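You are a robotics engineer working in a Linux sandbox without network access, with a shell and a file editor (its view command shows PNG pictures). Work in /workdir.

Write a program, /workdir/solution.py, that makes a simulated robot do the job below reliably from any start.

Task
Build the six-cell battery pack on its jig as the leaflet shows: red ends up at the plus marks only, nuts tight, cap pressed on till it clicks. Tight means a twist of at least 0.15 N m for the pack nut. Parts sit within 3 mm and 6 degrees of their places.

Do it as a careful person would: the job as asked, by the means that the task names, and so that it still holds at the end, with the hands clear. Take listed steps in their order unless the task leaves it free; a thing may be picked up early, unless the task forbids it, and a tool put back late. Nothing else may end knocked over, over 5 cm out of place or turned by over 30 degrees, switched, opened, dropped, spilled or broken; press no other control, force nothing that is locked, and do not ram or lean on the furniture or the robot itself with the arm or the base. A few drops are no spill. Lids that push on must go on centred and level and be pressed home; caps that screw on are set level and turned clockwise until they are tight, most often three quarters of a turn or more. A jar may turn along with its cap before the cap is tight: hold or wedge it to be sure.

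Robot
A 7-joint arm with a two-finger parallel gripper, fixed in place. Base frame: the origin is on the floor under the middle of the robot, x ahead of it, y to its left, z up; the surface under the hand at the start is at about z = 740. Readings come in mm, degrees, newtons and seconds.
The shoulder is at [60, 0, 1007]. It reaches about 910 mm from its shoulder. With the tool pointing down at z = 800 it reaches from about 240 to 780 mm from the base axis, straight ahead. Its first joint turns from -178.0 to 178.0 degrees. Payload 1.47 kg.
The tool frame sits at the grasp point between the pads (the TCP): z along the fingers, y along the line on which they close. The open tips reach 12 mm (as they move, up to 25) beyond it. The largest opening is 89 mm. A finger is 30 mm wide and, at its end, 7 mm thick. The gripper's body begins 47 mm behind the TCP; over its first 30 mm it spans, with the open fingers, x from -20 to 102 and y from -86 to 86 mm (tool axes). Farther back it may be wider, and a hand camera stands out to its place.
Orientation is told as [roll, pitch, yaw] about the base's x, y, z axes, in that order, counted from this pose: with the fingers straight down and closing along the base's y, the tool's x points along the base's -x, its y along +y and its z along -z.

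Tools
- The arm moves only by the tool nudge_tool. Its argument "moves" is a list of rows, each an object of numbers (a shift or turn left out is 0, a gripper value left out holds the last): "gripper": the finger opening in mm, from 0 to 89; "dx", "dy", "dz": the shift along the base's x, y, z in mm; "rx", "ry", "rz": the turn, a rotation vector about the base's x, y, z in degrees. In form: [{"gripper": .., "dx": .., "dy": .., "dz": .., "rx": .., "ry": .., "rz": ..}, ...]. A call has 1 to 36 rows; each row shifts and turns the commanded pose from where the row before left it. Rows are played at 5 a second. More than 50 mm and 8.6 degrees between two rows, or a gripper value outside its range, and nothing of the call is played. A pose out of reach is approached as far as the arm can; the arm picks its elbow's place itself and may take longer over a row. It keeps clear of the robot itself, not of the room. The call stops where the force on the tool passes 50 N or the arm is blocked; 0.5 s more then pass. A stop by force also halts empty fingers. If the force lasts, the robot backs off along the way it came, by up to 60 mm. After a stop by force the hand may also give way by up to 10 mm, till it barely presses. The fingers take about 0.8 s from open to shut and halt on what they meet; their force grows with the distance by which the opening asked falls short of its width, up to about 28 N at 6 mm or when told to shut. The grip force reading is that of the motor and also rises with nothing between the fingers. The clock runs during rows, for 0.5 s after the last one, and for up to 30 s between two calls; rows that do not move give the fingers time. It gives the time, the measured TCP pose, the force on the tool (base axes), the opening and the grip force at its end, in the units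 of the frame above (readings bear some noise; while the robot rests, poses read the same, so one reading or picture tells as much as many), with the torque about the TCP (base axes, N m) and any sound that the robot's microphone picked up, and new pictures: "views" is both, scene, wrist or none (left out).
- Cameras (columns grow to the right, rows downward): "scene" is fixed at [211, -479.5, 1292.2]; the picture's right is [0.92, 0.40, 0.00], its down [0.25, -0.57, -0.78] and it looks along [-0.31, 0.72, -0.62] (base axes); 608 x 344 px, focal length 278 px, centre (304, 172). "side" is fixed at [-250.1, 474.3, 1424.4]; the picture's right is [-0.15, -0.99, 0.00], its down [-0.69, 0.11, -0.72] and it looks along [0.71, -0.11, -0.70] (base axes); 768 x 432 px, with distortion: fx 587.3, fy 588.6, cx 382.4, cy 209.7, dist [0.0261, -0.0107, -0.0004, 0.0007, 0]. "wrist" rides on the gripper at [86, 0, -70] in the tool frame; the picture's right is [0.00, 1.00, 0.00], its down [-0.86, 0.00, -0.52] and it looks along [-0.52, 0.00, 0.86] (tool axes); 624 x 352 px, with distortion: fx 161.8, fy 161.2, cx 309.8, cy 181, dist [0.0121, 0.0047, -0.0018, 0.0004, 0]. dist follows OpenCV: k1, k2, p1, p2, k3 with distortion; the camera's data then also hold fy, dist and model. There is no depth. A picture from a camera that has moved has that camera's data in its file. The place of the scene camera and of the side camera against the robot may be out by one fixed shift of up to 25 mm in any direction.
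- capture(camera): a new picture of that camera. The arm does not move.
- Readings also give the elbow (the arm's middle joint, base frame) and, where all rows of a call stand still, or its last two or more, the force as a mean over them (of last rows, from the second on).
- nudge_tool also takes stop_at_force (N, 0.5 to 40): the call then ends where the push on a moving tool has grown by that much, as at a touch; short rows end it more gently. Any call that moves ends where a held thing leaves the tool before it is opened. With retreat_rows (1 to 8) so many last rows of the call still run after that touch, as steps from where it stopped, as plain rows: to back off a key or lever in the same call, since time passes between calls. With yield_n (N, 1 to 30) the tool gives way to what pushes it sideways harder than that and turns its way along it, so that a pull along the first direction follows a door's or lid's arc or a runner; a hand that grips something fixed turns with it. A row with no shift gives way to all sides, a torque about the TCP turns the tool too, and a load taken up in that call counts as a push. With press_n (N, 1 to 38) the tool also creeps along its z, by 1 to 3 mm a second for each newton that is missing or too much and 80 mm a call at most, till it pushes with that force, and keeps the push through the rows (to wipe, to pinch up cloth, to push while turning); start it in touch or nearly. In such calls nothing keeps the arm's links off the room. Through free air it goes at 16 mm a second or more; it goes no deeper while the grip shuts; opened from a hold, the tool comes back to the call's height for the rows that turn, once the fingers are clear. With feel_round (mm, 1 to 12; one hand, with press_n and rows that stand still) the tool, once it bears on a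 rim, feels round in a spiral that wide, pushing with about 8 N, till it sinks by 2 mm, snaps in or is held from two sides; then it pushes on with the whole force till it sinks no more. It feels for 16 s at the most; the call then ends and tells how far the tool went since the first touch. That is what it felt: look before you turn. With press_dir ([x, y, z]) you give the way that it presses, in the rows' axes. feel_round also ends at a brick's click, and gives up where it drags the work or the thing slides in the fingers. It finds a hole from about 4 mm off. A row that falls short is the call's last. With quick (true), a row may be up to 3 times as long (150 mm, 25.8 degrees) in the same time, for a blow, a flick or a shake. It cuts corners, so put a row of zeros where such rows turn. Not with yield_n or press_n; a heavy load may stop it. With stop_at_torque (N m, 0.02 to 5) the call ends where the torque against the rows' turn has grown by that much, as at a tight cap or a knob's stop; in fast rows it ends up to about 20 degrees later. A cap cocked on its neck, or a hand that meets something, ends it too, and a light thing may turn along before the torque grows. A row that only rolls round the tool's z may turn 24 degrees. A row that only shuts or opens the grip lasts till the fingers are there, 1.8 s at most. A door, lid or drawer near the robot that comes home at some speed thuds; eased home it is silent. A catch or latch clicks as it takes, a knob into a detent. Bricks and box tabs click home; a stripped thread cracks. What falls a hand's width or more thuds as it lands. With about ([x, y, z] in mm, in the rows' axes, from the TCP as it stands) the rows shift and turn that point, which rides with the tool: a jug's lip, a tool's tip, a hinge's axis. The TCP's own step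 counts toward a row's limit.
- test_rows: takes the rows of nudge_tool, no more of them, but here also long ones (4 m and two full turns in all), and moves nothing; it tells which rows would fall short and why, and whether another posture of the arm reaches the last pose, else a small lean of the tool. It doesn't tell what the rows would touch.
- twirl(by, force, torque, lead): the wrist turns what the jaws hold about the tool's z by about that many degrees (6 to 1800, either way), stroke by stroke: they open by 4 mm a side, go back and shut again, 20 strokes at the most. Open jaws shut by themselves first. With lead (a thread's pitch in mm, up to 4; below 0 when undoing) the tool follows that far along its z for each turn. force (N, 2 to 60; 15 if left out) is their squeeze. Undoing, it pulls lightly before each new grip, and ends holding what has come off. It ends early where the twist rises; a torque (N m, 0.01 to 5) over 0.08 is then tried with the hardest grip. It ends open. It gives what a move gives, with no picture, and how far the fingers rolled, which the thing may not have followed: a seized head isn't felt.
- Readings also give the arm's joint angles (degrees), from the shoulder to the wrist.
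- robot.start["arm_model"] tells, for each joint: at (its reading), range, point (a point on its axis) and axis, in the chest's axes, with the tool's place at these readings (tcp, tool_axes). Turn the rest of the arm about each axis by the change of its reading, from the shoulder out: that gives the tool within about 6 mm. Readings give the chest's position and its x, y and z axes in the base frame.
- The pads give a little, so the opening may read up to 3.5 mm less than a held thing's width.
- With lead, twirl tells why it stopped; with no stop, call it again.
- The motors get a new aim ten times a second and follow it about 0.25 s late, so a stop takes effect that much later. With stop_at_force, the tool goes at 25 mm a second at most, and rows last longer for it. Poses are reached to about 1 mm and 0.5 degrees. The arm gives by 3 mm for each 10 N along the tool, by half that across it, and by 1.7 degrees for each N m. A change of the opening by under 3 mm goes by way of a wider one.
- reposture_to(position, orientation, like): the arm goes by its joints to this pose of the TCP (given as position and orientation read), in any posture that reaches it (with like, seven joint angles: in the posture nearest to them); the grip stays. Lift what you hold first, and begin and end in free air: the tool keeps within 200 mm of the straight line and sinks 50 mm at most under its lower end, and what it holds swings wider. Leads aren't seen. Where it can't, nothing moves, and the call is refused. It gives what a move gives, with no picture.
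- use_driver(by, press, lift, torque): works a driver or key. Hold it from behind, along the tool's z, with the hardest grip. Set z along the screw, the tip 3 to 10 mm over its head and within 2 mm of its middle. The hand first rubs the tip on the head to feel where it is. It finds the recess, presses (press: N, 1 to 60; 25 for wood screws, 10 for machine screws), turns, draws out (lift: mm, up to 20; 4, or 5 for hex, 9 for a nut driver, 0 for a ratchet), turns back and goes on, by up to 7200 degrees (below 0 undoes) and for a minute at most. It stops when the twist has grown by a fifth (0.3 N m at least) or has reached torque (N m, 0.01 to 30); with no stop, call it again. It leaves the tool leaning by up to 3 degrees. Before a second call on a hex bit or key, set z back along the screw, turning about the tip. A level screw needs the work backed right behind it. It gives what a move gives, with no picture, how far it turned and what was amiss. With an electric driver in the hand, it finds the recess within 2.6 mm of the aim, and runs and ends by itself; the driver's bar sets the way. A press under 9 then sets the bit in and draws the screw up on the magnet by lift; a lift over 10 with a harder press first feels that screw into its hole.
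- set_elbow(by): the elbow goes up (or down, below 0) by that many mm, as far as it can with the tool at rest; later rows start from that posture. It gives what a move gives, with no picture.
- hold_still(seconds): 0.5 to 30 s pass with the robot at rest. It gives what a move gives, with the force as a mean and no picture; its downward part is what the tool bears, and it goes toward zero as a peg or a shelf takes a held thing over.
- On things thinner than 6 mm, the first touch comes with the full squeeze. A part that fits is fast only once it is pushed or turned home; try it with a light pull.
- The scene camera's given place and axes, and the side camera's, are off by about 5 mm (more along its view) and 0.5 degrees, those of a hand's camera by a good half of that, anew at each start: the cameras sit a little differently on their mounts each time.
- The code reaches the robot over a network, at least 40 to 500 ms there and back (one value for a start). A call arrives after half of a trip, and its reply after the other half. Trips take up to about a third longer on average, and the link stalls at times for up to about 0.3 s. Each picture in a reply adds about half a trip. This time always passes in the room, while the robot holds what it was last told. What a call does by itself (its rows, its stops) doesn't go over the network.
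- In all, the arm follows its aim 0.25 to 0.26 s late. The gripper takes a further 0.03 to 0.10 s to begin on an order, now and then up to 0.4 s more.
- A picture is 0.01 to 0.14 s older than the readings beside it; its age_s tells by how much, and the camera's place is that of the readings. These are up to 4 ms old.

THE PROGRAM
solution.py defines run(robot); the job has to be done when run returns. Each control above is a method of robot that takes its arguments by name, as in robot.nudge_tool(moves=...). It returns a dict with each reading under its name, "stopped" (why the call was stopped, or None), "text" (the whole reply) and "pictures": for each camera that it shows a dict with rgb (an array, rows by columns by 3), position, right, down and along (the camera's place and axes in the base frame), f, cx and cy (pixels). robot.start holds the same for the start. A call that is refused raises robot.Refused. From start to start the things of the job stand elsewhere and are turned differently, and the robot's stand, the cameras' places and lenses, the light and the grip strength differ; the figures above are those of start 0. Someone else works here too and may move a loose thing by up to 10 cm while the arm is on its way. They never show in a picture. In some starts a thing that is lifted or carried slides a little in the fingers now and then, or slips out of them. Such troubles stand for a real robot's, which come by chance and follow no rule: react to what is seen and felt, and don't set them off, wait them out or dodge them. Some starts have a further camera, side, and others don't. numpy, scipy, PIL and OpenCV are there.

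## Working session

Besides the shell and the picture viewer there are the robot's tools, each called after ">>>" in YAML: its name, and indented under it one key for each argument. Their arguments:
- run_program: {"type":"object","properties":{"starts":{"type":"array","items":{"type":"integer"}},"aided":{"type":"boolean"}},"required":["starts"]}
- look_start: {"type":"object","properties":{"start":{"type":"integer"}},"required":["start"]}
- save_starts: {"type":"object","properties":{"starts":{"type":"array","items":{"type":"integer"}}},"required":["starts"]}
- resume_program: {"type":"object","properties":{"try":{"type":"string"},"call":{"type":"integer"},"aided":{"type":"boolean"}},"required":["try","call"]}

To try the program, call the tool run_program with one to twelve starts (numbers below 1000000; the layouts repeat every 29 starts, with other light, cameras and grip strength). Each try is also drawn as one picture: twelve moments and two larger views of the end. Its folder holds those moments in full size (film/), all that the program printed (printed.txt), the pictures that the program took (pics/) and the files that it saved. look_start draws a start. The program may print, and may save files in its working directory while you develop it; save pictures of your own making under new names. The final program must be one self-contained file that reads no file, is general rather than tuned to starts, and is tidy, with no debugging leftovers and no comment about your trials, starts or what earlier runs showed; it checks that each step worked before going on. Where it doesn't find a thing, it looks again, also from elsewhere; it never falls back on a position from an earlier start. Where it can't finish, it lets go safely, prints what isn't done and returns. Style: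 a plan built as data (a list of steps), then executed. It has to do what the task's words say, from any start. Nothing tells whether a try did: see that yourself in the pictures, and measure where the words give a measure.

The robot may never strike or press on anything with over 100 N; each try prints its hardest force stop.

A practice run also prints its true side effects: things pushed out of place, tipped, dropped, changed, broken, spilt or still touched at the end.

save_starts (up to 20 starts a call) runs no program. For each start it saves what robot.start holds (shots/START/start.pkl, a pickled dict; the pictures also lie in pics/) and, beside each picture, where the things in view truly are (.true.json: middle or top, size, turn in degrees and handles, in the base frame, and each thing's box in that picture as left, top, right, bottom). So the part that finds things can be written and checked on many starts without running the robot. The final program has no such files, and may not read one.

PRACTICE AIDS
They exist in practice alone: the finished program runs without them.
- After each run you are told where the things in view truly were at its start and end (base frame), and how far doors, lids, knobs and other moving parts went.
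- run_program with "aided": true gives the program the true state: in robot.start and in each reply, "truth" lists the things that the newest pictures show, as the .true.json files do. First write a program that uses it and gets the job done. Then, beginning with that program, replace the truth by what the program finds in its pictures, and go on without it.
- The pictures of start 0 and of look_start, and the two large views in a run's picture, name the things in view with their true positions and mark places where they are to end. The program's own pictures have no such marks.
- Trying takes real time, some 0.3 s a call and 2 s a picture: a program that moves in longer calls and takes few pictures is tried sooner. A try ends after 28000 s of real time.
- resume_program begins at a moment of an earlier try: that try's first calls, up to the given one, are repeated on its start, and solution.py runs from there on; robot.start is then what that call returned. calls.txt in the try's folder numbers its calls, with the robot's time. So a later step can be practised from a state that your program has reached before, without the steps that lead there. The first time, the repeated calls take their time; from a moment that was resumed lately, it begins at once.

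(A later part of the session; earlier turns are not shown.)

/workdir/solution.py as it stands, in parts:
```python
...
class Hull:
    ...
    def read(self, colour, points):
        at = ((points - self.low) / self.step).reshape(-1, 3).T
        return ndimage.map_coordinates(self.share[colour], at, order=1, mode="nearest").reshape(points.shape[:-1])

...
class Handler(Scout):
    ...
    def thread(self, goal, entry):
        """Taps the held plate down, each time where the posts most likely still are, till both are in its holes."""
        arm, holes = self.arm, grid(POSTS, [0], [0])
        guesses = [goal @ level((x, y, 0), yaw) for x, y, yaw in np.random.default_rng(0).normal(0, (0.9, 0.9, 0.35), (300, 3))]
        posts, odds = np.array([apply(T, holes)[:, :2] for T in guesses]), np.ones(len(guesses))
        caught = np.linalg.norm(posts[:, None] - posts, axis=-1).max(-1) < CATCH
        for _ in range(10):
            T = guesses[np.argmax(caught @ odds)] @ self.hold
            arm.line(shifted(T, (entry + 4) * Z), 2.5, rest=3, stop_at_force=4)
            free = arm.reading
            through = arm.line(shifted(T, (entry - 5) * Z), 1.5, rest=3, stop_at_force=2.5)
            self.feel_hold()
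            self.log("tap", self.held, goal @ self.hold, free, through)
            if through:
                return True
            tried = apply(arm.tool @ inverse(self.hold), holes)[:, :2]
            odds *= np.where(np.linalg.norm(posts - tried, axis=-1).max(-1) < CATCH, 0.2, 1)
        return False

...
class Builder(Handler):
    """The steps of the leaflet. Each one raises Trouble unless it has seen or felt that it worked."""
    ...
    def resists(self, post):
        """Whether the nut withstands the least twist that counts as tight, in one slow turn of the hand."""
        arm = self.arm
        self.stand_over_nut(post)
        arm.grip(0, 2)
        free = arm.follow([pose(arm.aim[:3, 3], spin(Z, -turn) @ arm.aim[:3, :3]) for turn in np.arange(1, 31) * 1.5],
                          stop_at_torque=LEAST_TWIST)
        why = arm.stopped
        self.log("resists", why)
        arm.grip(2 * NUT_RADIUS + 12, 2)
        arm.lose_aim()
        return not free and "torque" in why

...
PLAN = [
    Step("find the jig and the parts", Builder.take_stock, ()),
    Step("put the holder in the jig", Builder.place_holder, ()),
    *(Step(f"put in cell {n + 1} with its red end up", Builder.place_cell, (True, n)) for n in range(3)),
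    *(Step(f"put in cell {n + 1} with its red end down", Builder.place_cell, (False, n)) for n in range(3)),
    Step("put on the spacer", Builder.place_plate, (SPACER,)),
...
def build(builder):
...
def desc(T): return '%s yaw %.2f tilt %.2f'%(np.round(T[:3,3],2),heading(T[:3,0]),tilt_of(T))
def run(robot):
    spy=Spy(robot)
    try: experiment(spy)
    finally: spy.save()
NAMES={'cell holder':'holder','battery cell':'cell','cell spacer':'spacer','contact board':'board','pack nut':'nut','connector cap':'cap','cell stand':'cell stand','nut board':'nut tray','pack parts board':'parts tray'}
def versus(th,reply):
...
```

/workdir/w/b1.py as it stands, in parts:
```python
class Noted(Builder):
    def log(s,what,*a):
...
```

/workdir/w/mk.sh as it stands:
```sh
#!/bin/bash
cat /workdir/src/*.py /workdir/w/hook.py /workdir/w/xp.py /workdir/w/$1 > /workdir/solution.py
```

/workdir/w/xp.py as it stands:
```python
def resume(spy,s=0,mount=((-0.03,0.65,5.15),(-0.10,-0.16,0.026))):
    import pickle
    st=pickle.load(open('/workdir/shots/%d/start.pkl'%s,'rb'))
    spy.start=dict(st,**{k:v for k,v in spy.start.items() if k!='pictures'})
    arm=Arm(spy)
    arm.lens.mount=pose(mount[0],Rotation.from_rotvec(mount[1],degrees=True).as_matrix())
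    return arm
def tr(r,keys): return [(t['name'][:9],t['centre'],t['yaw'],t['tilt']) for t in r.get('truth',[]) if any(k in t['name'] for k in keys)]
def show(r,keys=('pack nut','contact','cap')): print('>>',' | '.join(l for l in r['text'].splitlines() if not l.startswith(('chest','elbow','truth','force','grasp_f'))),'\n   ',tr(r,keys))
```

```bash
cd /workdir/src && cat g_scout.py d_arm.py
```

```text
# ---------------------------------------------------------------- looking

# Camera places in the jig's frame, the camera's side, and its pitch. Each high one gives a stereo pair.
SURVEY = (((-30, -110, 280), 180, 25), ((-250, -110, 300), 180, 25), ((-220, 30, 300), 180, 30),
          ((-70, -20, 190), 180, 5), ((70, -20, 190), 0, 5), ((60, 30, 280), 0, 20), ((200, -100, 300), 0, 25))
CAMERA_AXES = np.array([[0.0, 1.0, 0.0], [-0.86, 0.0, -0.52], [-0.52, 0.0, 0.86]])
SURE = 0.42
FLOORS = (0, 30, 76)  # What a fallen part may lie on: the bench, the holder, the top of the pack.


class Scout(Mover):
    """Finds the things with the hand camera and keeps track of them."""

    def photo(self):
        """Takes a photo, and doubts the things that it should show but doesn't."""
        photo = self.arm.photo()
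        if self.held:
            self.held.T = self.arm.tool @ inverse(self.hold)
        for thing in self.bench.others(self.held):
            if thing.shape.grips and not thing.placed and np.linalg.norm(thing.middle - photo.eye) < 260:
                edges, colours, amount = evidence(thing, [photo], solids_of(self.bench.others(thing)))
                thing.doubtful |= amount > 25 and edges < 0.25 and colours < 0.4
        return photo

    def look(self, targets, count=2, beyond=72.0, subject=None, facing=None, earlier=()):
        """Photos of the target points, so far beyond the fingers, from sides well apart from each other and earlier ones."""
        point = (targets.min(0) + targets.max(0)) / 2
        outward = self.kinematics.bearing(point)
        views, costs = [], []
        for side, pitch, out in grid(range(-140, 141, 28), (0, 20, -15, 40), (0, 60, -60, 120, -120)):
            R = hand_axes(outward + side, pitch)
            views.append(pose(point - R @ (10, 0, beyond) + spin(Z, outward) @ (out, 0, 0), R))
            costs.append(abs(pitch) / 25 + abs(out) / 30)
        obstacles, blockers = self.bench.obstacles(), solids_of(self.bench.others(subject))
        costs = costs + self.kinematics.strain(views, obstacles)
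        eyes = np.array([apply(T, CAMERA) for T in views])
        if facing is not None:
            costs += 25 * np.maximum(0.75 - unit(eyes - point) @ facing, 0)
        hand, photos = finger_solids(OPEN) + PALM, []
        for _ in range(count):
            order = costs + [gap(T, self.arm.aim)[1] / 120 for T in views]
            for photo in [*earlier, *photos]:
                order += [max(55 - angle(eye - point, photo.eye - point), 0) / 6 for eye in eyes]
            best = (np.inf, None)
            for i in np.argsort(order):
                if order[i] >= best[0]:
                    break
                q = (apply(inverse(views[i]), targets) - CAMERA) @ CAMERA_AXES.T
                seen = (np.abs(q[:, :2]) < q[:, 2:] * (1.5, 0.85)).all(1)
                seen &= ~(blockers + hand.at(views[i])).hide(eyes[i], targets)
                cost = order[i] + 12 * (1 - seen.mean())
                if cost < best[0] and obstacles.gaps(hand_solids(OPEN), [views[i]]).min() > 14:
                    best = (cost, views[i])
            if best[1] is not None:
                self.travel(best[1], OPEN)
                photos.append(self.photo())
        if not photos and beyond < 200:
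            return self.look(targets, count, beyond + 50, subject, facing, earlier)
        return photos

    def look_at(self, thing, count=2):
        return self.look(apply(thing.T, thing.shape.spots[:, :3]), count, subject=thing)

    def spot_jig(self, photos, centre, reach):
        """The best match for the jig; where its arrow is hidden, that is taken to face the robot."""
        best = Thing(JIG, level(centre))
        for _, T in Hull(photos, centre, reach, 4, 20).guesses(JIG, 4):
            for twin in (T, T @ level((0, 0, 0), 180)):
                jig = Thing(JIG, twin)
                fit([jig], photos, [Prior(on_bench(jig).T, (8, 8, 1), (0.1, 0.1, 5))])
                edges, colours, _ = evidence(jig, photos)
                jig.score = edges + 0.3 * colours + 0.03 * np.sign(jig.T[:2, 1] @ jig.T[:2, 3]) - 0.03
                best = max(best, jig, key=lambda thing: thing.score)
        return best

    def find_jig(self):
        """Rises to a good posture and looks round from there until it sees the jig."""
        arm, shoulder = self.arm, self.kinematics.shoulder
        jig = self.spot_jig([arm.photo(arm.robot.start)], (400, 100, TABLE), 520)
        rise = max(1040 - arm.aim[2, 3], 0)
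        arm.follow([shifted(arm.aim, rise * share * Z) for share in np.linspace(0, 1, int(rise / 40) + 2)], OPEN)
        first = np.clip(self.kinematics.bearing(arm.aim[:3, 3]), -20, 50)
        for bearing in (first, 45, 10, -25):
            T = pose(shoulder * (1, 1, 0) + spin(Z, bearing) @ (400, 0, 1020), hand_axes(bearing + 90, 20))
            arm.reposture(T) if bearing is first else arm.glide(T)
            if jig.score < 0.75:
                jig = max(jig, self.spot_jig([arm.photo()], (400, 100, TABLE), 520), key=lambda thing: thing.score)
            if jig.score >= 0.75:
                break
        if jig.score < 0.6:
            raise Trouble("the jig wasn't found")
        self.bench.jig, self.bench.things = jig, [jig]

    def sweep_bench(self):
        """Photos of all the bench round the jig, and its stereo pairs."""
        jig, photos, pairs = self.bench.jig, [], []
        for place, side, pitch in SURVEY:
            R = hand_axes(heading(jig.T[:3, 0]) + side, pitch)
            views = [pose(apply(jig.T, place + step * Y) - R @ CAMERA, R) for step in ((0, 50) if place[2] > 200 else (0,))]
            if self.kinematics.solve(views)[1].min() > -5:
                for T in views:
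                    self.travel(T, OPEN)
                    photos.append(self.arm.photo())
                if len(views) == 2:
                    pairs.append(photos[-2:])
        return photos, pairs

    def calibrate(self, photos):
        """Finds the jig's place and the camera's mount together, from several first guesses."""
        jig, lens, tries = self.bench.jig, self.arm.lens, []
        start = self.spot_jig(photos, jig.middle, 220).T
        for x, y in grid((-5, 0, 5), (-3, 3)):
            jig.T, lens.mount = start @ pose((x, y, 0)), np.eye(4)
            fit([jig], photos, [on_bench(jig)], (8, 6, 5, 4, 3, 2, 2), lens=lens)
            tries.append((evidence(jig, photos)[0], jig.T, lens.mount))
        jig.score, jig.T, lens.mount = max(tries, key=lambda entry: entry[0])
        if jig.score < 0.5:
            raise Trouble("the jig isn't seen clearly")

    def survey(self):
        """Calibrates the camera on the jig, and takes stock of the parts and of all that stands about."""
        bench, jig = self.bench, self.bench.jig
        photos, pairs = self.sweep_bench()
        self.calibrate(photos)
        for pair in pairs:
            bench.add_clutter(pair, photos)
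        bench.fence_in()
        hull = Hull(photos, jig.middle, 400, 4)
        bench.things = [jig]
        for shape, count, tries in KIT:
            found = [thing for thing in detect(shape, tries, hull, photos, bench.things, wanted=count) if bench.covers(thing)]
            found.sort(key=lambda thing: np.linalg.norm(thing.middle - jig.middle) > 360 and thing.score < 0.55)
            bench.things += found[:count]
            for thing in found[:count]:
                thing.doubtful = bool(shape.grips) and thing.score < 0.55
            if shape.grips:
                bench.missing += [Thing(shape, None) for _ in range(len(found), count)]
        firm = [thing for thing in bench.things if thing.score > 0.55 and not thing.shape.small]
        priors = [Prior(thing.T, 2, 0.5) if thing.shape.grips else on_bench(thing) for thing in firm]
        fit(firm, photos, priors, (3, 2, 2), [solids_of(bench.others(thing)) for thing in firm], self.arm.lens)
        for thing in bench.things:
            if not thing.doubtful:
                bench.claim(thing)
        bench.map_bare(hull)

    def examine(self, thing, T):
        """Looks closely for the thing at and round T; if it is there, notes its pose and gives the photos."""
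        shape, bench, photos = thing.shape, self.bench, []
        for _ in range(3):
            guess = Thing(shape, T)
            photos += self.look(apply(T, shape.spots[:, :3]), 3 if shape.small and not photos else 2, subject=thing, earlier=photos)
            hull = Hull(photos, guess.middle, 130, 3, floor=max(-sunk(guess) - 22, 0))
            found = [other for other in detect(shape, 2, hull, photos, bench.others(thing), [T])
                     if bench.covers(other) and other.likeness > 0.25
                     and other.score > SURE * (0.7 if np.linalg.norm(other.middle - guess.middle) < 25 else 1)]
            self.log("examine", thing, guess, found)
            if not found:
                return None
            T, score = found[0].T, found[0].score
            if np.linalg.norm(found[0].middle - guess.middle) > 25:
                photos = []
            elif score > SURE + 0.1 * (len(photos) < 4):
                thing.T, thing.score, thing.doubtful = T, score, False
                bench.claim(thing)
                return photos
        return None

    def candidates(self, thing, photos, centre, reach, count):
        """The likeliest poses of the thing round the centre, on the bench or on the pack."""
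        bench, found = self.bench, []
        for floor in FLOORS if bench.all(HOLDER, True) else FLOORS[:1]:
            hull = Hull(photos, bench.jig.middle, 130, 3, floor=floor) if floor else Hull(photos, centre, reach, 4)
            found += detect(thing.shape, 2 if floor else count, hull, photos, bench.others(thing))
        return [other.T for other in sorted(found, key=lambda other: -other.merit) if other.merit > 0.27 and bench.covers(other)]

    def leads(self, thing, thorough):
        """Poses in which the thing may be: as last known, then from ever wider looks."""
        bench = self.bench
        if thing.T is not None:
            last = thing.middle
            yield thing.T
            yield from self.candidates(thing, self.look(last[None], 3, 170), last, 240, 5)[:2]
        if thorough:
            yield from self.candidates(thing, self.sweep_bench()[0], bench.jig.middle, ZONE, 12)[:4]

    def locate(self, thing, thorough=True):
        """Finds a loose thing, and gives close photos of it."""
        for T in self.leads(thing, thorough):
            photos = self.examine(thing, T)
            if photos:
                if thing in self.bench.missing:
                    self.bench.missing.remove(thing)
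                    self.bench.things.append(thing)
                return photos
            if thing in self.bench.things:
                self.bench.things.remove(thing)
                self.bench.missing.append(thing)
        thing.T = None
        raise Trouble(f"the {thing.shape.name} wasn't found")

    def settle_doubts(self):
        for thing in [thing for thing in self.bench.things if thing.doubtful]:
            try:
                self.locate(thing, False)
            except Trouble as trouble:
                print(f"Looking round: {trouble}.")

    def log(self, *what):
        pass


# ---------------------------------------------------------------- the arm

TOOL_DOWN = np.diag([-1.0, 1.0, -1.0])
CAMERA = np.array([86.0, 0.0, -70.0])
WRIST_RADIUS = 75.0


class Trouble(Exception):
    """A step didn't go as intended."""


def hand_axes(bearing, pitch=0.0, roll=0.0):
    """Tool axes with the camera toward the bearing; pitch lifts the camera (31 makes it look straight down)."""
    return spin(Z, bearing + 180) @ spin(Y, pitch) @ spin(X, roll) @ TOOL_DOWN


class Kinematics:
    def __init__(self, start):
        model = start["arm_model"]
        chest = np.array(start["chest position"], float)
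        self.at = np.array(model["at"], float)
        self.range = np.array(model["range"], float)
        self.points = np.array(model["point"], float) + chest
        self.axes = unit(model["axis"])
        u, _, vt = np.linalg.svd(np.array(model["tool_axes"], float).T)
        self.tcp = pose(np.array(model["tcp"]) + chest, u @ vt)
        self.shoulder = self.points[0]
        self.cross = np.array([np.cross(np.eye(3), a) for a in self.axes])

    def forward(self, joints):
        """Tool poses, and the joints' points and axes, for rows of joint angles."""
        turns = np.radians(joints - self.at)
        R, p = np.tile(np.eye(3), (len(joints), 1, 1)), np.zeros((len(joints), 3))
        points, axes = [], []
        for i, K in enumerate(self.cross):
            points.append(R @ self.points[i] + p)
            axes.append(R @ self.axes[i])
            a = turns[:, i, None, None]
            R = R @ (np.eye(3) + np.sin(a) * K + (1 - np.cos(a)) * (K @ K))
            p = points[-1] - R @ self.points[i]
        return R @ self.tcp[:3, :3], R @ self.tcp[:3, 3] + p, np.stack(points, 1), np.stack(axes, 1)

    def bearing(self, p):
        return heading(p[:2] - self.shoulder[:2])

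    def solve(self, poses):
        """Elbow-up joint angles for the poses, and how many degrees each has to spare (below 0: out of reach)."""
        poses = np.array(poses).reshape(-1, 4, 4)
        wrist = poses[:, :3, 3] - 150 * poses[:, :3, 2] - self.shoulder
        joints = np.tile([0.0, 10.0, 0.0, 110.0, 0.0, 60.0, 0.0], (len(poses), 1))
        joints[:, 0] = np.degrees(np.arctan2(wrist[:, 1], wrist[:, 0]))
        joints[:, 6] = wrap(joints[:, 0] - np.degrees(np.arctan2(poses[:, 1, 0], poses[:, 0, 0])))
        free = [0, 1, 3, 4, 5, 6]
        for _ in range(25):
            R, p, points, axes = self.forward(joints)
            miss = np.c_[(poses[:, :3, 3] - p) / 300, Rotation.from_matrix(poses[:, :3, :3] @ R.transpose(0, 2, 1)).as_rotvec()]
            J = np.concatenate([np.cross(axes, p[:, None] - points) / 300, axes], 2)[:, free]
            step = np.linalg.solve(J @ J.transpose(0, 2, 1) + 1e-3 * np.eye(6), J @ miss[..., None])[..., 0]
            joints[:, free] += np.degrees(step / np.maximum(1, np.abs(step).max(1, keepdims=True) / 0.4))
        joints[:, 6] = wrap(joints[:, 6])
        spare = np.minimum(joints - self.range[:, 0], self.range[:, 1] - joints)
        spare[:, 1] = np.minimum(joints[:, 1] + 45, spare[:, 1])
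        spare[:, 3] = np.minimum(joints[:, 3] - 25, spare[:, 3] + 3)
        spare[:, 6] -= 25
        return joints, np.where(np.linalg.norm(miss, axis=1) < 0.004, spare.min(1), -90)

    def strain(self, poses, obstacles):
        """A cost for each pose that grows toward the ends of the arm's reach, and as the wrist comes near to things."""
        joints, spare = self.solve(poses)
        spare = np.minimum(spare, obstacles.distances(self.forward(joints)[2][:, 5]) - WRIST_RADIUS)
        return np.where(spare < 0, np.inf, (np.maximum(30 - spare, 0) / 10) ** 2 + np.abs(joints[:, 6]) / 150)

    def within_reach(self, poses):
        """The poses, each moved toward the shoulder or away from it if the arm needs that."""
        poses, steps = list(poses), sorted(range(-150, 121, 10), key=abs)
        for i in np.flatnonzero(self.solve(poses)[1] < 0):
            outward = unit((poses[i][:3, 3] - self.shoulder) * (1, 1, 0))
            tries = [shifted(poses[i], step * outward) for step in steps]
            poses[i] = tries[np.argmax(self.solve(tries)[1] > 0)]
        return poses

    def misplaced(self, joints, T):
        """Whether the arm is far from its elbow-up posture for this pose."""
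        usual, spare = self.solve(T)
        return spare[0] < -5 or np.abs(usual[0] - joints)[[1, 3, 5]].max() > 45

    def split(self, T, wrist):
        """A tool pose as a lean (rotation vector) and a camera bearing from the outward direction that suits the wrist angle."""
        lean = swing(-Z, T[:3, 2])
        return rotvec(lean), wrap(heading(lean.T @ T[:3, 0]) - self.bearing(T[:3, 3]) + wrist) - wrist

    def between(self, A, B, wrist, step, turn=7.5):
        """Poses from A to B, on an arc round the shoulder; from its angle at A, the wrist turns the way that keeps off its stop."""
        ends = []
        for T, angle_there in ((A, wrist), (B, self.solve(B)[0][0, 6])):
            lean, roll = self.split(T, angle_there)
            ends.append(np.r_[np.linalg.norm((T[:3, 3] - self.shoulder)[:2]), T[2, 3], self.bearing(T[:3, 3]), roll, lean])
        change = ends[1] - ends[0]
        if abs(wrap(change[3])) < 20:
            change[3] = wrap(change[3])
        length = np.linalg.norm([*change[:2], np.radians(change[2]) * max(ends[0][0], ends[1][0])])
        n = np.ceil(max(1, length / step, (abs(change[2] + change[3]) + np.linalg.norm(change[4:])) / turn))
        poses = []
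        for radius, z, bearing, roll, *lean in ends[0] + np.outer(np.arange(1, n + 1) / n, change):
            place = self.shoulder * (1, 1, 0) + spin(Z, bearing) @ (radius, 0, z)
            poses.append(pose(place, cv2.Rodrigues(np.radians(lean))[0] @ hand_axes(bearing + roll)))
        return poses


class Arm:
    """The robot's controls, with the pose last commanded kept beside the pose read."""

    def __init__(self, robot):
        self.robot = robot
        self.reading = robot.start
        self.kinematics = Kinematics(robot.start)
        self.lens = Lens()
        self.aim, self.trust = self.tool, 1
        self.heard = ""

    @property
    def tool(self):
        R = Rotation.from_euler("xyz", self.reading["orientation"], degrees=True).as_matrix()
        return pose(self.reading["position"], R @ TOOL_DOWN)

    @property
    def opening(self):
        return self.reading["gripper_width"]

    @property
    def stopped(self):
        return self.reading.get("stopped") or "the pose is out of reach"

    def call(self, name, **arguments):
        try:
            reply = getattr(self.robot, name)(**arguments)
        except self.robot.Refused as refusal:
            raise Trouble(f"{name} was refused: {refusal}") from None
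        if "position" in reply:
            self.reading = reply
        self.heard += str(reply.get("heard") or "")
        return reply

    def lose_aim(self):
        self.aim, self.trust = self.tool, 1

    def photo(self, reply=None):
        reply = reply or self.call("capture", camera="wrist")
        return Photo(reply["pictures"]["wrist"], self.tool, self.opening, self.lens)

    def rows(self, poses):
        rows = []
        for A, B in zip([self.aim] + poses, poses):
            values = np.r_[B[:3, 3].round(1) - A[:3, 3].round(1), rotvec(B[:3, :3] @ A[:3, :3].T)]
            rows.append(dict(zip(("dx", "dy", "dz", "rx", "ry", "rz"), map(float, values.round(4)))))
        return rows

    def follow(self, poses, grip=None, **options):
        """Plays the poses in order; tells whether the last was reached without a stop.

        Each move ends a little off at random, so the commanded pose is taken from the mean over the last few.
        """
        legs, poses = zip([self.aim] + poses, poses), []
        for A, B in legs:
            n = int(np.ceil(max(np.divide(gap(A, B), (48, 8.2)))))
            poses += [blend(A, B, k / n) for k in range(1, n)] + [B]
        for first in range(0, len(poses), 36):
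            part = poses[first:first + 36]
            rows = self.rows(part)
            if grip is not None:
                rows[0]["gripper"] = float(grip)
            reply = self.call("nudge_tool", moves=rows, **options)
            if reply["stopped"] or "out of reach" in reply["text"]:
                self.lose_aim()
                return False
            self.aim = part[-1]
        self.trust = 1 if "press_n" in options else min(self.trust + 1, 4)
        self.aim = blend(self.aim, self.tool, 1 / self.trust)
        return True

    def between(self, A, B, step):
        return self.kinematics.between(A, B, self.reading["joint angles"][6], step)

    def line(self, target, step=40.0, rest=0, **options):
        return self.follow(self.between(self.aim, target, step) + [target] * rest, **options)

    def go(self, poses, grip=None):
        """A move through free air."""
        if not self.follow(poses, grip):
            raise Trouble(f"a move ended early: {self.stopped}")

    def glide(self, target, step=40.0):
        self.go(self.between(self.aim, target, step) + [target])

    def grip(self, opening, rows=1):
        self.call("nudge_tool", moves=[{"gripper": float(opening)}] * rows)
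        return self.opening

    def raise_elbow(self):
        """Brings the elbow back up if it has drifted to one side, where the wrist would run out of range."""
        if abs(self.reading["joint angles"][2]) > 30:
            self.call("set_elbow", by=300)

    def reposture(self, T):
        """Goes to the pose by the joints, with the elbow up."""
        angles = Rotation.from_matrix(T[:3, :3] @ TOOL_DOWN).as_euler("xyz", degrees=True)
        self.call("reposture_to", position=T[:3, 3].tolist(), orientation=angles.tolist(),
                  like=self.kinematics.solve(T)[0][0].tolist())
        self.lose_aim()
```

```bash
cd /workdir/w && cat > fin.py <<'EOF'
"""builds the tidy program from src/"""
import glob,re,sys,ast
src=''.join(open(f).read() for f in sorted(glob.glob('/workdir/src/*.py')))
src=src.replace("\n    def log(self, *what):\n        pass\n","")
src=src.replace("            free = arm.reading\n","")
src=src.replace("        why = arm.stopped\n        self.log(\"resists\", why)\n","        why = arm.stopped\n")
src=re.sub(r'^ *(self|builder)\.log\(.*\n','',src,flags=re.M)
doc='''"""Builds the six-cell battery pack on its jig.

The hand camera finds the jig and the parts by matching models of their shapes to its photos. Each part is picked up
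(after being turned over or cleared of neighbours, if need be), felt into its place, and checked there. PLAN, at the
end of the file, lists the steps.
"""
'''
src=doc+src+'''

def run(robot):
    build(Builder(robot))
'''
ast.parse(src)
assert '.log(' not in src.replace('np.log(','')
open(sys.argv[1] if len(sys.argv)>1 else '/workdir/solution.py','w').write(src)
print(len(src.splitlines()),'lines')
EOF
python3 fin.py /workdir/w/final.py; cd /workdir/w && ./mk.sh b1.py
```

```text
2311 lines
```

>>> run_program:
  starts: [5,9,34,101,102,103,104,105]
  aided: true

```text
start 5: the program ran to its end; ended at 1106 s after 439 calls; force stops 0; side effects: none; picture: runs/033_start5/film.png
truly, at the start (base frame, mm): cell holder middle [505.0, 554.0, 783.0], turned -53.0 degrees; battery cell middle [277.0, 498.0, 780.0], turned -45.0 degrees; battery cell middle [230.0, 400.0, 775.0], turned -40.0 degrees; battery cell middle [287.0, 602.0, 775.0], turned 176.0 degrees; battery cell middle [351.0, 498.0, 780.0], turned -45.0 degrees; battery cell middle [248.0, 562.0, 775.0], turned 141.0 degrees; battery cell middle [387.0, 535.0, 780.0], turned -45.0 degrees; cell spacer middle [386.0, 331.0, 760.0], turned -37.0 degrees; contact board middle [453.0, 170.0, 752.0], turned 157.0 degrees; pack nut middle [493.0, 321.0, 746.0], turned 168.0 degrees; pack nut middle [616.0, 335.0, 746.0], turned 117.0 degrees; connector cap middle [595.0, 265.0, 747.0], turned -115.0 degrees; red motor arm middle [635.0, 44.0, 770.0], turned -45.0 degrees; yellow motor arm middle [681.0, 90.0, 770.0], turned -45.0 degrees; yellow motor arm middle [727.0, -48.0, 770.0], turned -45.0 degrees; yellow propeller middle [734.0, 143.0, 750.0], turned -47.0 degrees
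truly, at the end (base frame, mm): cell holder middle [484.0, 400.0, 791.0], turned -45.0 degrees; battery cell middle [527.0, 357.0, 787.0], turned -113.0 degrees; battery cell middle [442.0, 442.0, 787.0], turned 25.0 degrees; battery cell middle [476.0, 409.0, 787.0], turned 128.0 degrees; battery cell middle [459.0, 426.0, 787.0], turned 85.0 degrees; battery cell middle [510.0, 374.0, 787.0], turned 49.0 degrees; battery cell middle [493.0, 391.0, 787.0], turned 168.0 degrees; cell spacer middle [484.0, 400.0, 815.0], turned -45.0 degrees; contact board middle [484.0, 400.0, 830.0], turned -45.0 degrees; pack nut middle [426.0, 458.0, 831.0], turned 168.0 degrees; pack nut middle [542.0, 342.0, 831.0], turned -9.0 degrees; connector cap middle [484.0, 400.0, 835.0], turned 135.0 degrees; pack parts board middle [367.0, 306.0, 747.0], turned -37.0 degrees; cell stand middle [333.0, 516.0, 750.0], turned -45.0 degrees; nut board middle [659.0, 272.0, 747.0], turned -42.0 degrees; battery pack leaflet middle [685.0, 623.0, 873.0], turned -37.0 degrees
Trying to put on the contact board: a move ended early: stopped in row 5: the held thing left the tool; the commanded pose is now the measured one.
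The pack is built.

start 9: the program ran to its end; ended at 1119 s after 402 calls; force stops 0; side effects: none; picture: runs/033_start9/film.png
truly, at the start (base frame, mm): cell holder middle [544.0, -29.0, 783.0], turned 80.0 degrees; battery cell middle [369.0, 159.0, 780.0], turned -101.0 degrees; battery cell middle [359.0, 108.0, 780.0], turned -101.0 degrees; battery cell middle [438.0, 255.0, 775.0], turned 85.0 degrees; battery cell middle [410.0, 98.0, 780.0], turned -101.0 degrees; battery cell middle [659.0, 155.0, 775.0], turned 75.0 degrees; battery cell middle [461.0, 88.0, 780.0], turned -101.0 degrees; cell spacer middle [303.0, -78.0, 760.0], turned -86.0 degrees; contact board middle [238.0, 54.0, 759.0], turned 100.0 degrees; pack nut middle [423.0, -284.0, 746.0], turned 34.0 degrees; pack nut middle [429.0, -197.0, 746.0], turned 86.0 degrees; connector cap middle [279.0, -280.0, 748.0], turned 179.0 degrees; yellow motor arm middle [345.0, -418.0, 770.0], turned -90.0 degrees; red motor arm middle [280.0, -418.0, 770.0], turned -90.0 degrees; nut board middle [400.0, -242.0, 747.0], turned -90.0 degrees; yellow propeller middle [420.0, -418.0, 750.0], turned -92.0 degrees
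truly, at the end (base frame, mm): cell holder middle [425.0, -59.0, 791.0], turned -90.0 degrees; battery cell middle [425.0, -119.0, 787.0], turned -160.0 degrees; battery cell middle [425.0, 1.0, 787.0], turned -56.0 degrees; battery cell middle [425.0, -48.0, 787.0], turned -149.0 degrees; battery cell middle [425.0, -71.0, 787.0], turned 160.0 degrees; battery cell middle [425.0, -95.0, 787.0], turned -66.0 degrees; battery cell middle [425.0, -23.0, 787.0], turned 170.0 degrees; cell spacer middle [425.0, -59.0, 815.0], turned -90.0 degrees; contact board middle [426.0, -59.0, 830.0], turned -90.0 degrees; pack nut middle [425.0, -141.0, 831.0], turned -63.0 degrees; pack nut middle [425.0, 23.0, 831.0], turned 169.0 degrees; connector cap middle [426.0, -59.0, 835.0], turned 90.0 degrees; pack parts board middle [272.0, -80.0, 747.0], turned -86.0 degrees; cell stand middle [415.0, 124.0, 750.0], turned -101.0 degrees; nut board middle [400.0, -242.0, 747.0], turned -90.0 degrees; battery pack leaflet middle [734.0, -97.0, 873.0], turned -85.0 degrees
The pack is built.

start 34: the program ran to its end; ended at 1794 s after 672 calls; force stops 0; side effects: none; picture: runs/033_start34/film.png
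truly, at the start (base frame, mm): cell holder middle [505.0, 554.0, 783.0], turned -53.0 degrees; battery cell middle [277.0, 498.0, 780.0], turned -45.0 degrees; battery cell middle [230.0, 400.0, 775.0], turned -40.0 degrees; battery cell middle [287.0, 602.0, 775.0], turned 176.0 degrees; battery cell middle [351.0, 498.0, 780.0], turned -45.0 degrees; battery cell middle [248.0, 562.0, 775.0], turned 141.0 degrees; battery cell middle [387.0, 535.0, 780.0], turned -45.0 degrees; cell spacer middle [386.0, 331.0, 760.0], turned -37.0 degrees; contact board middle [453.0, 170.0, 752.0], turned 157.0 degrees; pack nut middle [493.0, 321.0, 746.0], turned 168.0 degrees; pack nut middle [616.0, 335.0, 746.0], turned 117.0 degrees; connector cap middle [595.0, 265.0, 747.0], turned -115.0 degrees; red motor arm middle [635.0, 44.0, 770.0], turned -45.0 degrees; pack parts board middle [367.0, 306.0, 747.0], turned -37.0 degrees; yellow motor arm middle [681.0, 90.0, 770.0], turned -45.0 degrees; nut board middle [659.0, 272.0, 747.0], turned -42.0 degrees
truly, at the end (base frame, mm): cell holder middle [484.0, 400.0, 791.0], turned -45.0 degrees; battery cell middle [492.0, 391.0, 787.0], turned -101.0 degrees; battery cell middle [442.0, 442.0, 787.0], turned 21.0 degrees; battery cell middle [475.0, 408.0, 787.0], turned -98.0 degrees; battery cell middle [527.0, 358.0, 787.0], turned 178.0 degrees; battery cell middle [510.0, 374.0, 787.0], turned 46.0 degrees; battery cell middle [459.0, 426.0, 787.0], turned 56.0 degrees; cell spacer middle [484.0, 400.0, 815.0], turned -45.0 degrees; contact board middle [484.0, 400.0, 830.0], turned -45.0 degrees; pack nut middle [542.0, 342.0, 831.0], turned -13.0 degrees; pack nut middle [426.0, 458.0, 831.0], turned 171.0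 degrees; connector cap middle [484.0, 400.0, 835.0], turned 135.0 degrees; pack parts board middle [367.0, 306.0, 747.0], turned -37.0 degrees; cell stand middle [332.0, 515.0, 750.0], turned -45.0 degrees; nut board middle [659.0, 272.0, 747.0], turned -42.0 degrees; battery pack leaflet middle [685.0, 623.0, 873.0], turned -37.0 degrees
Trying to put in cell 2 with its red end up: a move ended early: stopped in row 1: the held thing left the tool; the commanded pose is now the measured one.
Looking round: the cell wasn't found.
Trying to put on the contact board: a move ended early: stopped in row 24: the held thing left the tool; the commanded pose is now the measured one.
Looking round: the board wasn't found.
Trying to put on the contact board: the board can't be gripped where it lies.
The pack is built.

start 101: the program ran to its end; ended at 1884 s after 714 calls; force stops 0; side effects: none; picture: runs/033_start101/film.png
truly, at the start (base frame, mm): cell holder middle [428.0, 518.0, 783.0], turned -41.0 degrees; battery cell middle [170.0, 534.0, 780.0], turned -43.0 degrees; battery cell middle [127.0, 473.0, 775.0], turned -87.0 degrees; battery cell middle [71.0, 520.0, 775.0], turned -116.0 degrees; battery cell middle [244.0, 536.0, 780.0], turned -43.0 degrees; battery cell middle [279.0, 720.0, 775.0], turned -28.0 degrees; battery cell middle [279.0, 574.0, 780.0], turned -43.0 degrees; cell spacer middle [309.0, 360.0, 760.0], turned -48.0 degrees; contact board middle [263.0, 319.0, 763.0], turned -48.0 degrees; pack nut middle [341.0, 404.0, 752.0], turned 59.0 degrees; pack nut middle [546.0, 449.0, 746.0], turned -36.0 degrees; connector cap middle [427.0, 288.0, 748.0], turned -105.0 degrees; pack parts board middle [286.0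, 339.0, 747.0], turned -48.0 degrees; cell stand middle [225.0, 554.0, 750.0], turned -43.0 degrees; nut board middle [489.0, 288.0, 747.0], turned -45.0 degrees
truly, at the end (base frame, mm): cell holder middle [379.0, 435.0, 791.0], turned -45.0 degrees; battery cell middle [421.0, 392.0, 787.0], turned 10.0 degrees; battery cell middle [336.0, 477.0, 787.0], turned -30.0 degrees; battery cell middle [404.0, 409.0, 787.0], turned -96.0 degrees; battery cell middle [353.0, 460.0, 787.0], turned 13.0 degrees; battery cell middle [370.0, 443.0, 787.0], turned 10.0 degrees; battery cell middle [387.0, 426.0, 787.0], turned 30.0 degrees; cell spacer middle [379.0, 434.0, 815.0], turned -45.0 degrees; contact board middle [379.0, 435.0, 830.0], turned -45.0 degrees; pack nut middle [436.0, 377.0, 831.0], turned 158.0 degrees; pack nut middle [321.0, 493.0, 831.0], turned 23.0 degrees; connector cap middle [379.0, 435.0, 835.0], turned -45.0 degrees; pack parts board middle [286.0, 339.0, 747.0], turned -48.0 degrees; nut board middle [489.0, 288.0, 747.0], turned -45.0 degrees; cell stand middle [225.0, 554.0, 750.0], turned -43.0 degrees; battery pack leaflet middle [634.0, 596.0, 873.0], turned -38.0 degrees
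Trying to put on the second nut: the nut wasn't found.
Trying to put on the second nut: the nut wasn't found.
Trying to put on the second nut: the nut wasn't found.
The pack is built.

start 102: the program ran to its end; ended at 1182 s after 390 calls; force stops 0; side effects: none; picture: runs/033_start102/film.png
truly, at the start (base frame, mm): cell holder middle [480.0, 433.0, 783.0], turned 136.0 degrees; battery cell middle [218.0, 433.0, 780.0], turned -50.0 degrees; battery cell middle [195.0, 338.0, 775.0], turned -48.0 degrees; battery cell middle [161.0, 477.0, 775.0], turned 80.0 degrees; battery cell middle [292.0, 427.0, 780.0], turned -50.0 degrees; battery cell middle [333.0, 548.0, 775.0], turned -17.0 degrees; battery cell middle [331.0, 461.0, 780.0], turned -50.0 degrees; cell spacer middle [375.0, 291.0, 760.0], turned -45.0 degrees; contact board middle [332.0, 247.0, 763.0], turned -45.0 degrees; pack nut middle [494.0, 258.0, 748.0], turned -54.0 degrees; pack nut middle [549.0, 292.0, 748.0], turned -81.0 degrees; connector cap middle [444.0, 144.0, 748.0], turned -82.0 degrees; cell stand middle [275.0, 447.0, 750.0], turned -50.0 degrees; pack parts board middle [354.0, 269.0, 747.0], turned -45.0 degrees; black plug middle [159.0, 598.0, 747.0], turned -45.0 degrees; yellow plug middle [138.0, 647.0, 747.0], turned -45.0 degrees
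truly, at the end (base frame, mm): cell holder middle [449.0, 364.0, 791.0], turned -45.0 degrees; battery cell middle [492.0, 321.0, 787.0], turned -103.0 degrees; battery cell middle [441.0, 373.0, 787.0], turned -131.0 degrees; battery cell middle [475.0, 338.0, 787.0], turned -8.0 degrees; battery cell middle [458.0, 355.0, 787.0], turned -172.0 degrees; battery cell middle [407.0, 406.0, 787.0], turned 47.0 degrees; battery cell middle [424.0, 389.0, 787.0], turned 58.0 degrees; cell spacer middle [449.0, 364.0, 815.0], turned -45.0 degrees; contact board middle [450.0, 364.0, 830.0], turned -45.0 degrees; pack nut middle [507.0, 306.0, 831.0], turned -84.0 degrees; pack nut middle [392.0, 422.0, 831.0], turned -1.0 degrees; connector cap middle [450.0, 364.0, 835.0], turned 135.0 degrees; pack parts board middle [354.0, 269.0, 747.0], turned -45.0 degrees; cell stand middle [275.0, 447.0, 750.0], turned -50.0 degrees; nut board middle [560.0, 218.0, 747.0], turned -45.0 degrees; battery pack leaflet middle [631.0, 568.0, 873.0], turned -52.0 degrees
The pack is built.

start 103: the program ran to its end; ended at 1151 s after 423 calls; force stops 0; side effects: none; picture: runs/033_start103/film.png
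truly, at the start (base frame, mm): cell holder middle [582.0, -68.0, 783.0], turned 69.0 degrees; battery cell middle [386.0, 141.0, 780.0], turned -109.0 degrees; battery cell middle [369.0, 92.0, 780.0], turned -109.0 degrees; battery cell middle [435.0, 124.0, 780.0], turned -109.0 degrees; battery cell middle [418.0, 75.0, 780.0], turned -109.0 degrees; battery cell middle [605.0, 99.0, 775.0], turned 22.0 degrees; battery cell middle [467.0, 58.0, 780.0], turned -109.0 degrees; cell spacer middle [361.0, -133.0, 760.0], turned -94.0 degrees; contact board middle [306.0, -177.0, 761.0], turned -97.0 degrees; pack nut middle [502.0, -348.0, 746.0], turned 154.0 degrees; pack nut middle [615.0, -277.0, 746.0], turned -25.0 degrees; connector cap middle [331.0, -341.0, 748.0], turned -113.0 degrees; yellow plug middle [455.0, 310.0, 747.0], turned -90.0 degrees; black plug middle [435.0, 260.0, 747.0], turned -90.0 degrees; red plug middle [465.0, 360.0, 747.0], turned -90.0 degrees; white plug middle [475.0, 410.0, 746.0], turned -90.0 degrees
truly, at the end (base frame, mm): cell holder middle [475.0, -110.0, 791.0], turned -90.0 degrees; battery cell middle [475.0, -170.0, 787.0], turned 142.0 degrees; battery cell middle [475.0, -50.0, 787.0], turned 140.0 degrees; battery cell middle [475.0, -98.0, 787.0], turned -112.0 degrees; battery cell middle [475.0, -122.0, 787.0], turned -171.0 degrees; battery cell middle [475.0, -146.0, 787.0], turned -51.0 degrees; battery cell middle [475.0, -74.0, 787.0], turned 161.0 degrees; cell spacer middle [475.0, -110.0, 815.0], turned -90.0 degrees; contact board middle [475.0, -110.0, 830.0], turned -90.0 degrees; pack nut middle [475.0, -192.0, 831.0], turned 55.0 degrees; pack nut middle [475.0, -28.0, 831.0], turned 134.0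 degrees; connector cap middle [475.0, -110.0, 835.0], turned -90.0 degrees; pack parts board middle [330.0, -131.0, 747.0], turned -94.0 degrees; nut board middle [450.0, -292.0, 747.0], turned -90.0 degrees; cell stand middle [427.0, 99.0, 750.0], turned -109.0 degrees; battery pack leaflet middle [776.0, -130.0, 873.0], turned -99.0 degrees
The pack is built.

start 104: the program ran to its end; ended at 1060 s after 405 calls; force stops 0; side effects: none; picture: runs/033_start104/film.png
truly, at the start (base frame, mm): cell holder middle [562.0, 479.0, 783.0], turned -40.0 degrees; battery cell middle [313.0, 462.0, 780.0], turned -45.0 degrees; battery cell middle [295.0, 331.0, 775.0], turned -52.0 degrees; battery cell middle [415.0, 604.0, 775.0], turned 38.0 degrees; battery cell middle [386.0, 462.0, 780.0], turned -45.0 degrees; battery cell middle [468.0, 556.0, 775.0], turned 135.0 degrees; battery cell middle [423.0, 499.0, 780.0], turned -45.0 degrees; cell spacer middle [456.0, 290.0, 760.0], turned -44.0 degrees; contact board middle [456.0, 207.0, 762.0], turned 132.0 degrees; pack nut middle [656.0, 326.0, 746.0], turned -133.0 degrees; pack nut middle [774.0, 399.0, 746.0], turned 120.0 degrees; connector cap middle [574.0, 101.0, 748.0], turned -139.0 degrees; red motor arm middle [670.0, 9.0, 770.0], turned -45.0 degrees; pack parts board middle [435.0, 267.0, 747.0], turned -44.0 degrees; nut board middle [631.0, 218.0, 747.0], turned -45.0 degrees; yellow motor arm middle [716.0, 55.0, 770.0], turned -45.0 degrees
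truly, at the end (base frame, mm): cell holder middle [520.0, 364.0, 791.0], turned -45.0 degrees; battery cell middle [562.0, 322.0, 787.0], turned -151.0 degrees; battery cell middle [511.0, 373.0, 787.0], turned -119.0 degrees; battery cell middle [546.0, 339.0, 787.0], turned 58.0 degrees; battery cell middle [494.0, 390.0, 787.0], turned -146.0 degrees; battery cell middle [477.0, 407.0, 787.0], turned 36.0 degrees; battery cell middle [528.0, 356.0, 787.0], turned -150.0 degrees; cell spacer middle [520.0, 365.0, 815.0], turned -45.0 degrees; contact board middle [520.0, 365.0, 830.0], turned -45.0 degrees; pack nut middle [462.0, 422.0, 831.0], turned -53.0 degrees; pack nut middle [578.0, 307.0, 831.0], turned 44.0 degrees; connector cap middle [520.0, 365.0, 835.0], turned 135.0 degrees; pack parts board middle [435.0, 267.0, 747.0], turned -44.0 degrees; cell stand middle [368.0, 481.0, 750.0], turned -45.0 degrees; nut board middle [631.0, 218.0, 747.0], turned -45.0 degrees; battery pack leaflet middle [631.0, 663.0, 873.0], turned -43.0 degrees
The pack is built.

start 105: the program ran to its end; ended at 1050 s after 370 calls; force stops 0; side effects: none; picture: runs/033_start105/film.png
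truly, at the start (base frame, mm): cell holder middle [507.0, 549.0, 783.0], turned 124.0 degrees; battery cell middle [251.0, 606.0, 780.0], turned -61.0 degrees; battery cell middle [197.0, 565.0, 775.0], turned -14.0 degrees; battery cell middle [170.0, 470.0, 775.0], turned 94.0 degrees; battery cell middle [321.0, 585.0, 780.0], turned -61.0 degrees; battery cell middle [104.0, 642.0, 775.0], turned 152.0 degrees; battery cell middle [367.0, 610.0, 780.0], turned -61.0 degrees; cell spacer middle [330.0, 375.0, 760.0], turned -48.0 degrees; contact board middle [284.0, 333.0, 763.0], turned -48.0 degrees; pack nut middle [441.0, 381.0, 748.0], turned 4.0 degrees; pack nut middle [645.0, 416.0, 746.0], turned -78.0 degrees; connector cap middle [484.0, 279.0, 754.0], turned 87.0 degrees; black plug middle [124.0, 704.0, 747.0], turned -45.0 degrees
truly, at the end (base frame, mm): cell holder middle [414.0, 470.0, 791.0], turned -45.0 degrees; battery cell middle [456.0, 427.0, 787.0], turned 2.0 degrees; battery cell middle [371.0, 513.0, 787.0], turned 39.0 degrees; battery cell middle [405.0, 479.0, 787.0], turned 116.0 degrees; battery cell middle [388.0, 496.0, 787.0], turned 1.0 degrees; battery cell middle [439.0, 445.0, 787.0], turned 163.0 degrees; battery cell middle [422.0, 462.0, 787.0], turned 10.0 degrees; cell spacer middle [414.0, 470.0, 815.0], turned -45.0 degrees; contact board middle [414.0, 470.0, 830.0], turned -45.0 degrees; pack nut middle [356.0, 528.0, 831.0], turned 18.0 degrees; pack nut middle [472.0, 412.0, 831.0], turned 162.0 degrees; connector cap middle [414.0, 470.0, 835.0], turned 135.0 degrees; pack parts board middle [307.0, 354.0, 747.0], turned -48.0 degrees; cell stand middle [309.0, 608.0, 750.0], turned -61.0 degrees;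 nut board middle [537.0, 341.0, 747.0], turned -36.0 degrees; battery pack leaflet middle [686.0, 627.0, 873.0], turned -43.0 degrees
The pack is built.
```

```bash
cd /workdir/w; grep -n "===\|!!" ../runs/033_start101/notes.txt | tail -22; echo; awk '/=== put on the first nut/,/=== tighten the second/' ../runs/033_start101/notes.txt | cut -c1-220
```

```text
1:#0 t0 === find the jig and the parts
2:#29 t43 === put the holder in the jig
18:#84 t195 === put in cell 1 with its red end up
27:#107 t236 === put in cell 2 with its red end up
36:#131 t279 === put in cell 3 with its red end up
45:#152 t320 === put in cell 1 with its red end down
54:#174 t363 === put in cell 2 with its red end down
63:#194 t399 === put in cell 3 with its red end down
72:#215 t438 === put on the spacer
82:#238 t481 === put on the contact board
92:#260 t521 === put on the first nut
103:#284 t566 === run the first nut down
106:#293 t685 === put on the second nut
120:#434 t1047 !! Trying to put on the second nut: the nut wasn't found.
125:#501 t1212 !! Trying to put on the second nut: the nut wasn't found.
131:#577 t1401 !! Trying to put on the second nut: the nut wasn't found.
144:#645 t1560 === tighten the second nut
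149:#662 t1739 === tighten the first nut
152:#673 t1794 === make sure that the second nut is still tight
155:#684 t1825 === press on the cap
166:#713 t1882 === take the hand clear
167:#714 t1884 !! The pack is built.

#260 t521 === put on the first nut
#267 t536 examine nut at [547.0, 449.0, 746.0]: 0.75/2.65 [547.0, 449.0, 747.0] d[0.8 0.  0.9] dyaw 0 tilt 0/0
#267 t536 move cost 1.9 grasp 0.5 open 42 tilt 0>0 blockers [] goal [320.0, 493.0, 829.0]
#269 t542 standoff 0.82/63
#272 t548 gripped w 23.9 F [-0.1, 0.3, 0.4]
#276 t555 hold 0.66>0.28 d [-0.0, 0.0, -1.1] r [0.0, 0.0, 0.0] w 23.9 truth d[0.1 0.4 1.3] dyaw 0 tilt 0/2
#276 t555 track [-0.22, -1.4, 0.0] 21.39
#280 t561 lower err [-0.2, 0.6, 1.4] F [0.0, 2.5, 0.3]
#281 t561 track [0.25, -0.86, 0.0] 21.31
#281 t561 on post [-0.08, 1.72, 1.33]
#284 t566 sits 0.59 off 0.5 lean 0.1 d[ 0.7 -1.4 -0.1] dyaw 0 tilt 0/0
#284 t566 === run the first nut down
#289 t634 twirl 1090.0 None z 856.2 [[341.0, 404.0, 752.0], [320.0, 493.0, 834.0]]
#292 t683 twirl 620.0 None z 855.1 [[341.0, 404.0, 752.0], [320.0, 492.0, 832.0]]
#293 t685 === put on the second nut
#301 t706 examine nut at [342.0, 404.0, 752.0]: 0.42/1.31 [342.0, 404.0, 752.0] d[ 1.  -0.4 -0.3] dyaw 0 tilt 90/90
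#307 t727 examine nut at [342.0, 404.0, 752.0]: 0.42/1.41 [342.0, 403.0, 752.0] d[ 0.8 -0.6  0.1] dyaw 0 tilt 90/90
#313 t746 examine nut at [342.0, 403.0, 752.0]: 0.41/1.37 [342.0, 403.0, 752.0] d[ 0.8 -0.5  0.1] dyaw 0 tilt 90/90
#328 t787 examine nut at [137.0, 544.0, 745.0]: 0.46/0.51 [259.0, 634.0, 750.0] FALSE
#340 t819 examine nut at [259.0, 634.0, 750.0]: 
#347 t838 examine nut at [159.0, 564.0, 745.0]: 0.54/1.01 [267.0, 628.0, 748.0] FALSE
#356 t859 examine nut at [267.0, 628.0, 748.0]: 
#394 t938 examine nut at [342.0, 404.0, 752.0]: 0.40/1.39 [342.0, 404.0, 752.0] d[ 0.6 -0.4 -0.1] dyaw 0 tilt 90/90
#400 t952 examine nut at [342.0, 404.0, 752.0]: 0.41/1.38 [342.0, 404.0, 752.0] d[ 0.5 -0.2 -0.1] dyaw 0 tilt 90/90
#408 t974 examine nut at [342.0, 404.0, 752.0]: 0.41/1.34 [342.0, 404.0, 752.0] d[ 0.6 -0.2 -0.1] dyaw 0 tilt 90/90
#416 t1000 examine nut at [98.0, 673.0, 750.0]: 
#425 t1018 examine nut at [81.0, 658.0, 758.0]: 
#434 t1047 examine nut at [753.0, 455.0, 755.0]: 
#434 t1047 !! Trying to put on the second nut: the nut wasn't found.
#476 t1133 examine nut at [343.0, 405.0, 752.0]: 0.45/1.38 [341.0, 404.0, 753.0] d[ 0.2 -0.3  0.7] dyaw 0 tilt 85/90
#484 t1158 examine nut at [341.0, 404.0, 753.0]: 0.42/1.35 [341.0, 404.0, 752.0] d[ 0.5 -0.1  0.1] dyaw 0 tilt 90/90
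#491 t1181 examine nut at [341.0, 404.0, 752.0]: 0.41/1.32 [342.0, 404.0, 752.0] d[ 0.5 -0.2  0.1] dyaw 0 tilt 90/90
#501 t1212 examine nut at [95.0, 675.0, 749.0]: 
#501 t1212 !! Trying to put on the second nut: the nut wasn't found.
#543 t1297 examine nut at [342.0, 404.0, 753.0]: 0.43/1.37 [341.0, 403.0, 753.0] d[ 0.4 -0.7  0.6] dyaw 0 tilt 85/90
#550 t1320 examine nut at [341.0, 403.0, 753.0]: 0.40/1.39 [342.0, 404.0, 751.0] d[ 0.7 -0.3 -0.5] dyaw 0 tilt 90/90
#557 t1343 examine nut at [342.0, 404.0, 751.0]: 0.40/1.33 [342.0, 404.0, 752.0] d[ 0.6 -0.3 -0.5] dyaw 0 tilt 90/90
#568 t1373 examine nut at [93.0, 668.0, 745.0]: 
#577 t1401 examine nut at [757.0, 457.0, 752.0]: 
#577 t1401 !! Trying to put on the second nut: the nut wasn't found.
#615 t1484 examine nut at [342.0, 405.0, 751.0]: 0.41/1.30 [342.0, 404.0, 752.0] d[ 0.8 -0.3 -0.4] dyaw 0 tilt 90/90
#621 t1505 examine nut at [342.0, 404.0, 752.0]: 0.42/1.42 [341.0, 404.0, 752.0] d[ 0.4 -0.3  0.3] dyaw 0 tilt 90/90
#621 t1505 move cost 21.1 grasp 2.3 open 42 tilt 25>65 blockers [] goal [437.0, 375.0, 829.0]
#624 t1521 standoff 0.44/47
#627 t1526 gripped w 23.2 F [-0.4, -0.2, -0.3]
#631 t1536 hold 0.53>0.43 d [0.6, -0.0, 0.3] r [0.0, -0.0, -0.0] w 23.2 truth d[ 0.4 -0.7  0. ] dyaw 0 tilt 0/1
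#631 t1536 track [0.38, 0.97, 0.0] 8.02
#635 t1542 lower err [0.7, -0.2, 1.8] F [0.4, 1.0, 2.2]
#636 t1542 track [-0.17, 0.41, 0.0] 4.1
#636 t1542 on post [1.36, -1.28, 1.96]
#639 t1546 sits 0.27 off 0.2 lean 0.0 d[ 0.9  0.2 -0.1] dyaw 0 tilt 0/0
#645 t1560 sits 0.71 off 0.4 lean 1.6 d[ 0.7 -0.1  0.2] dyaw 0 tilt 2/0
#645 t1560 === tighten the second nut
```

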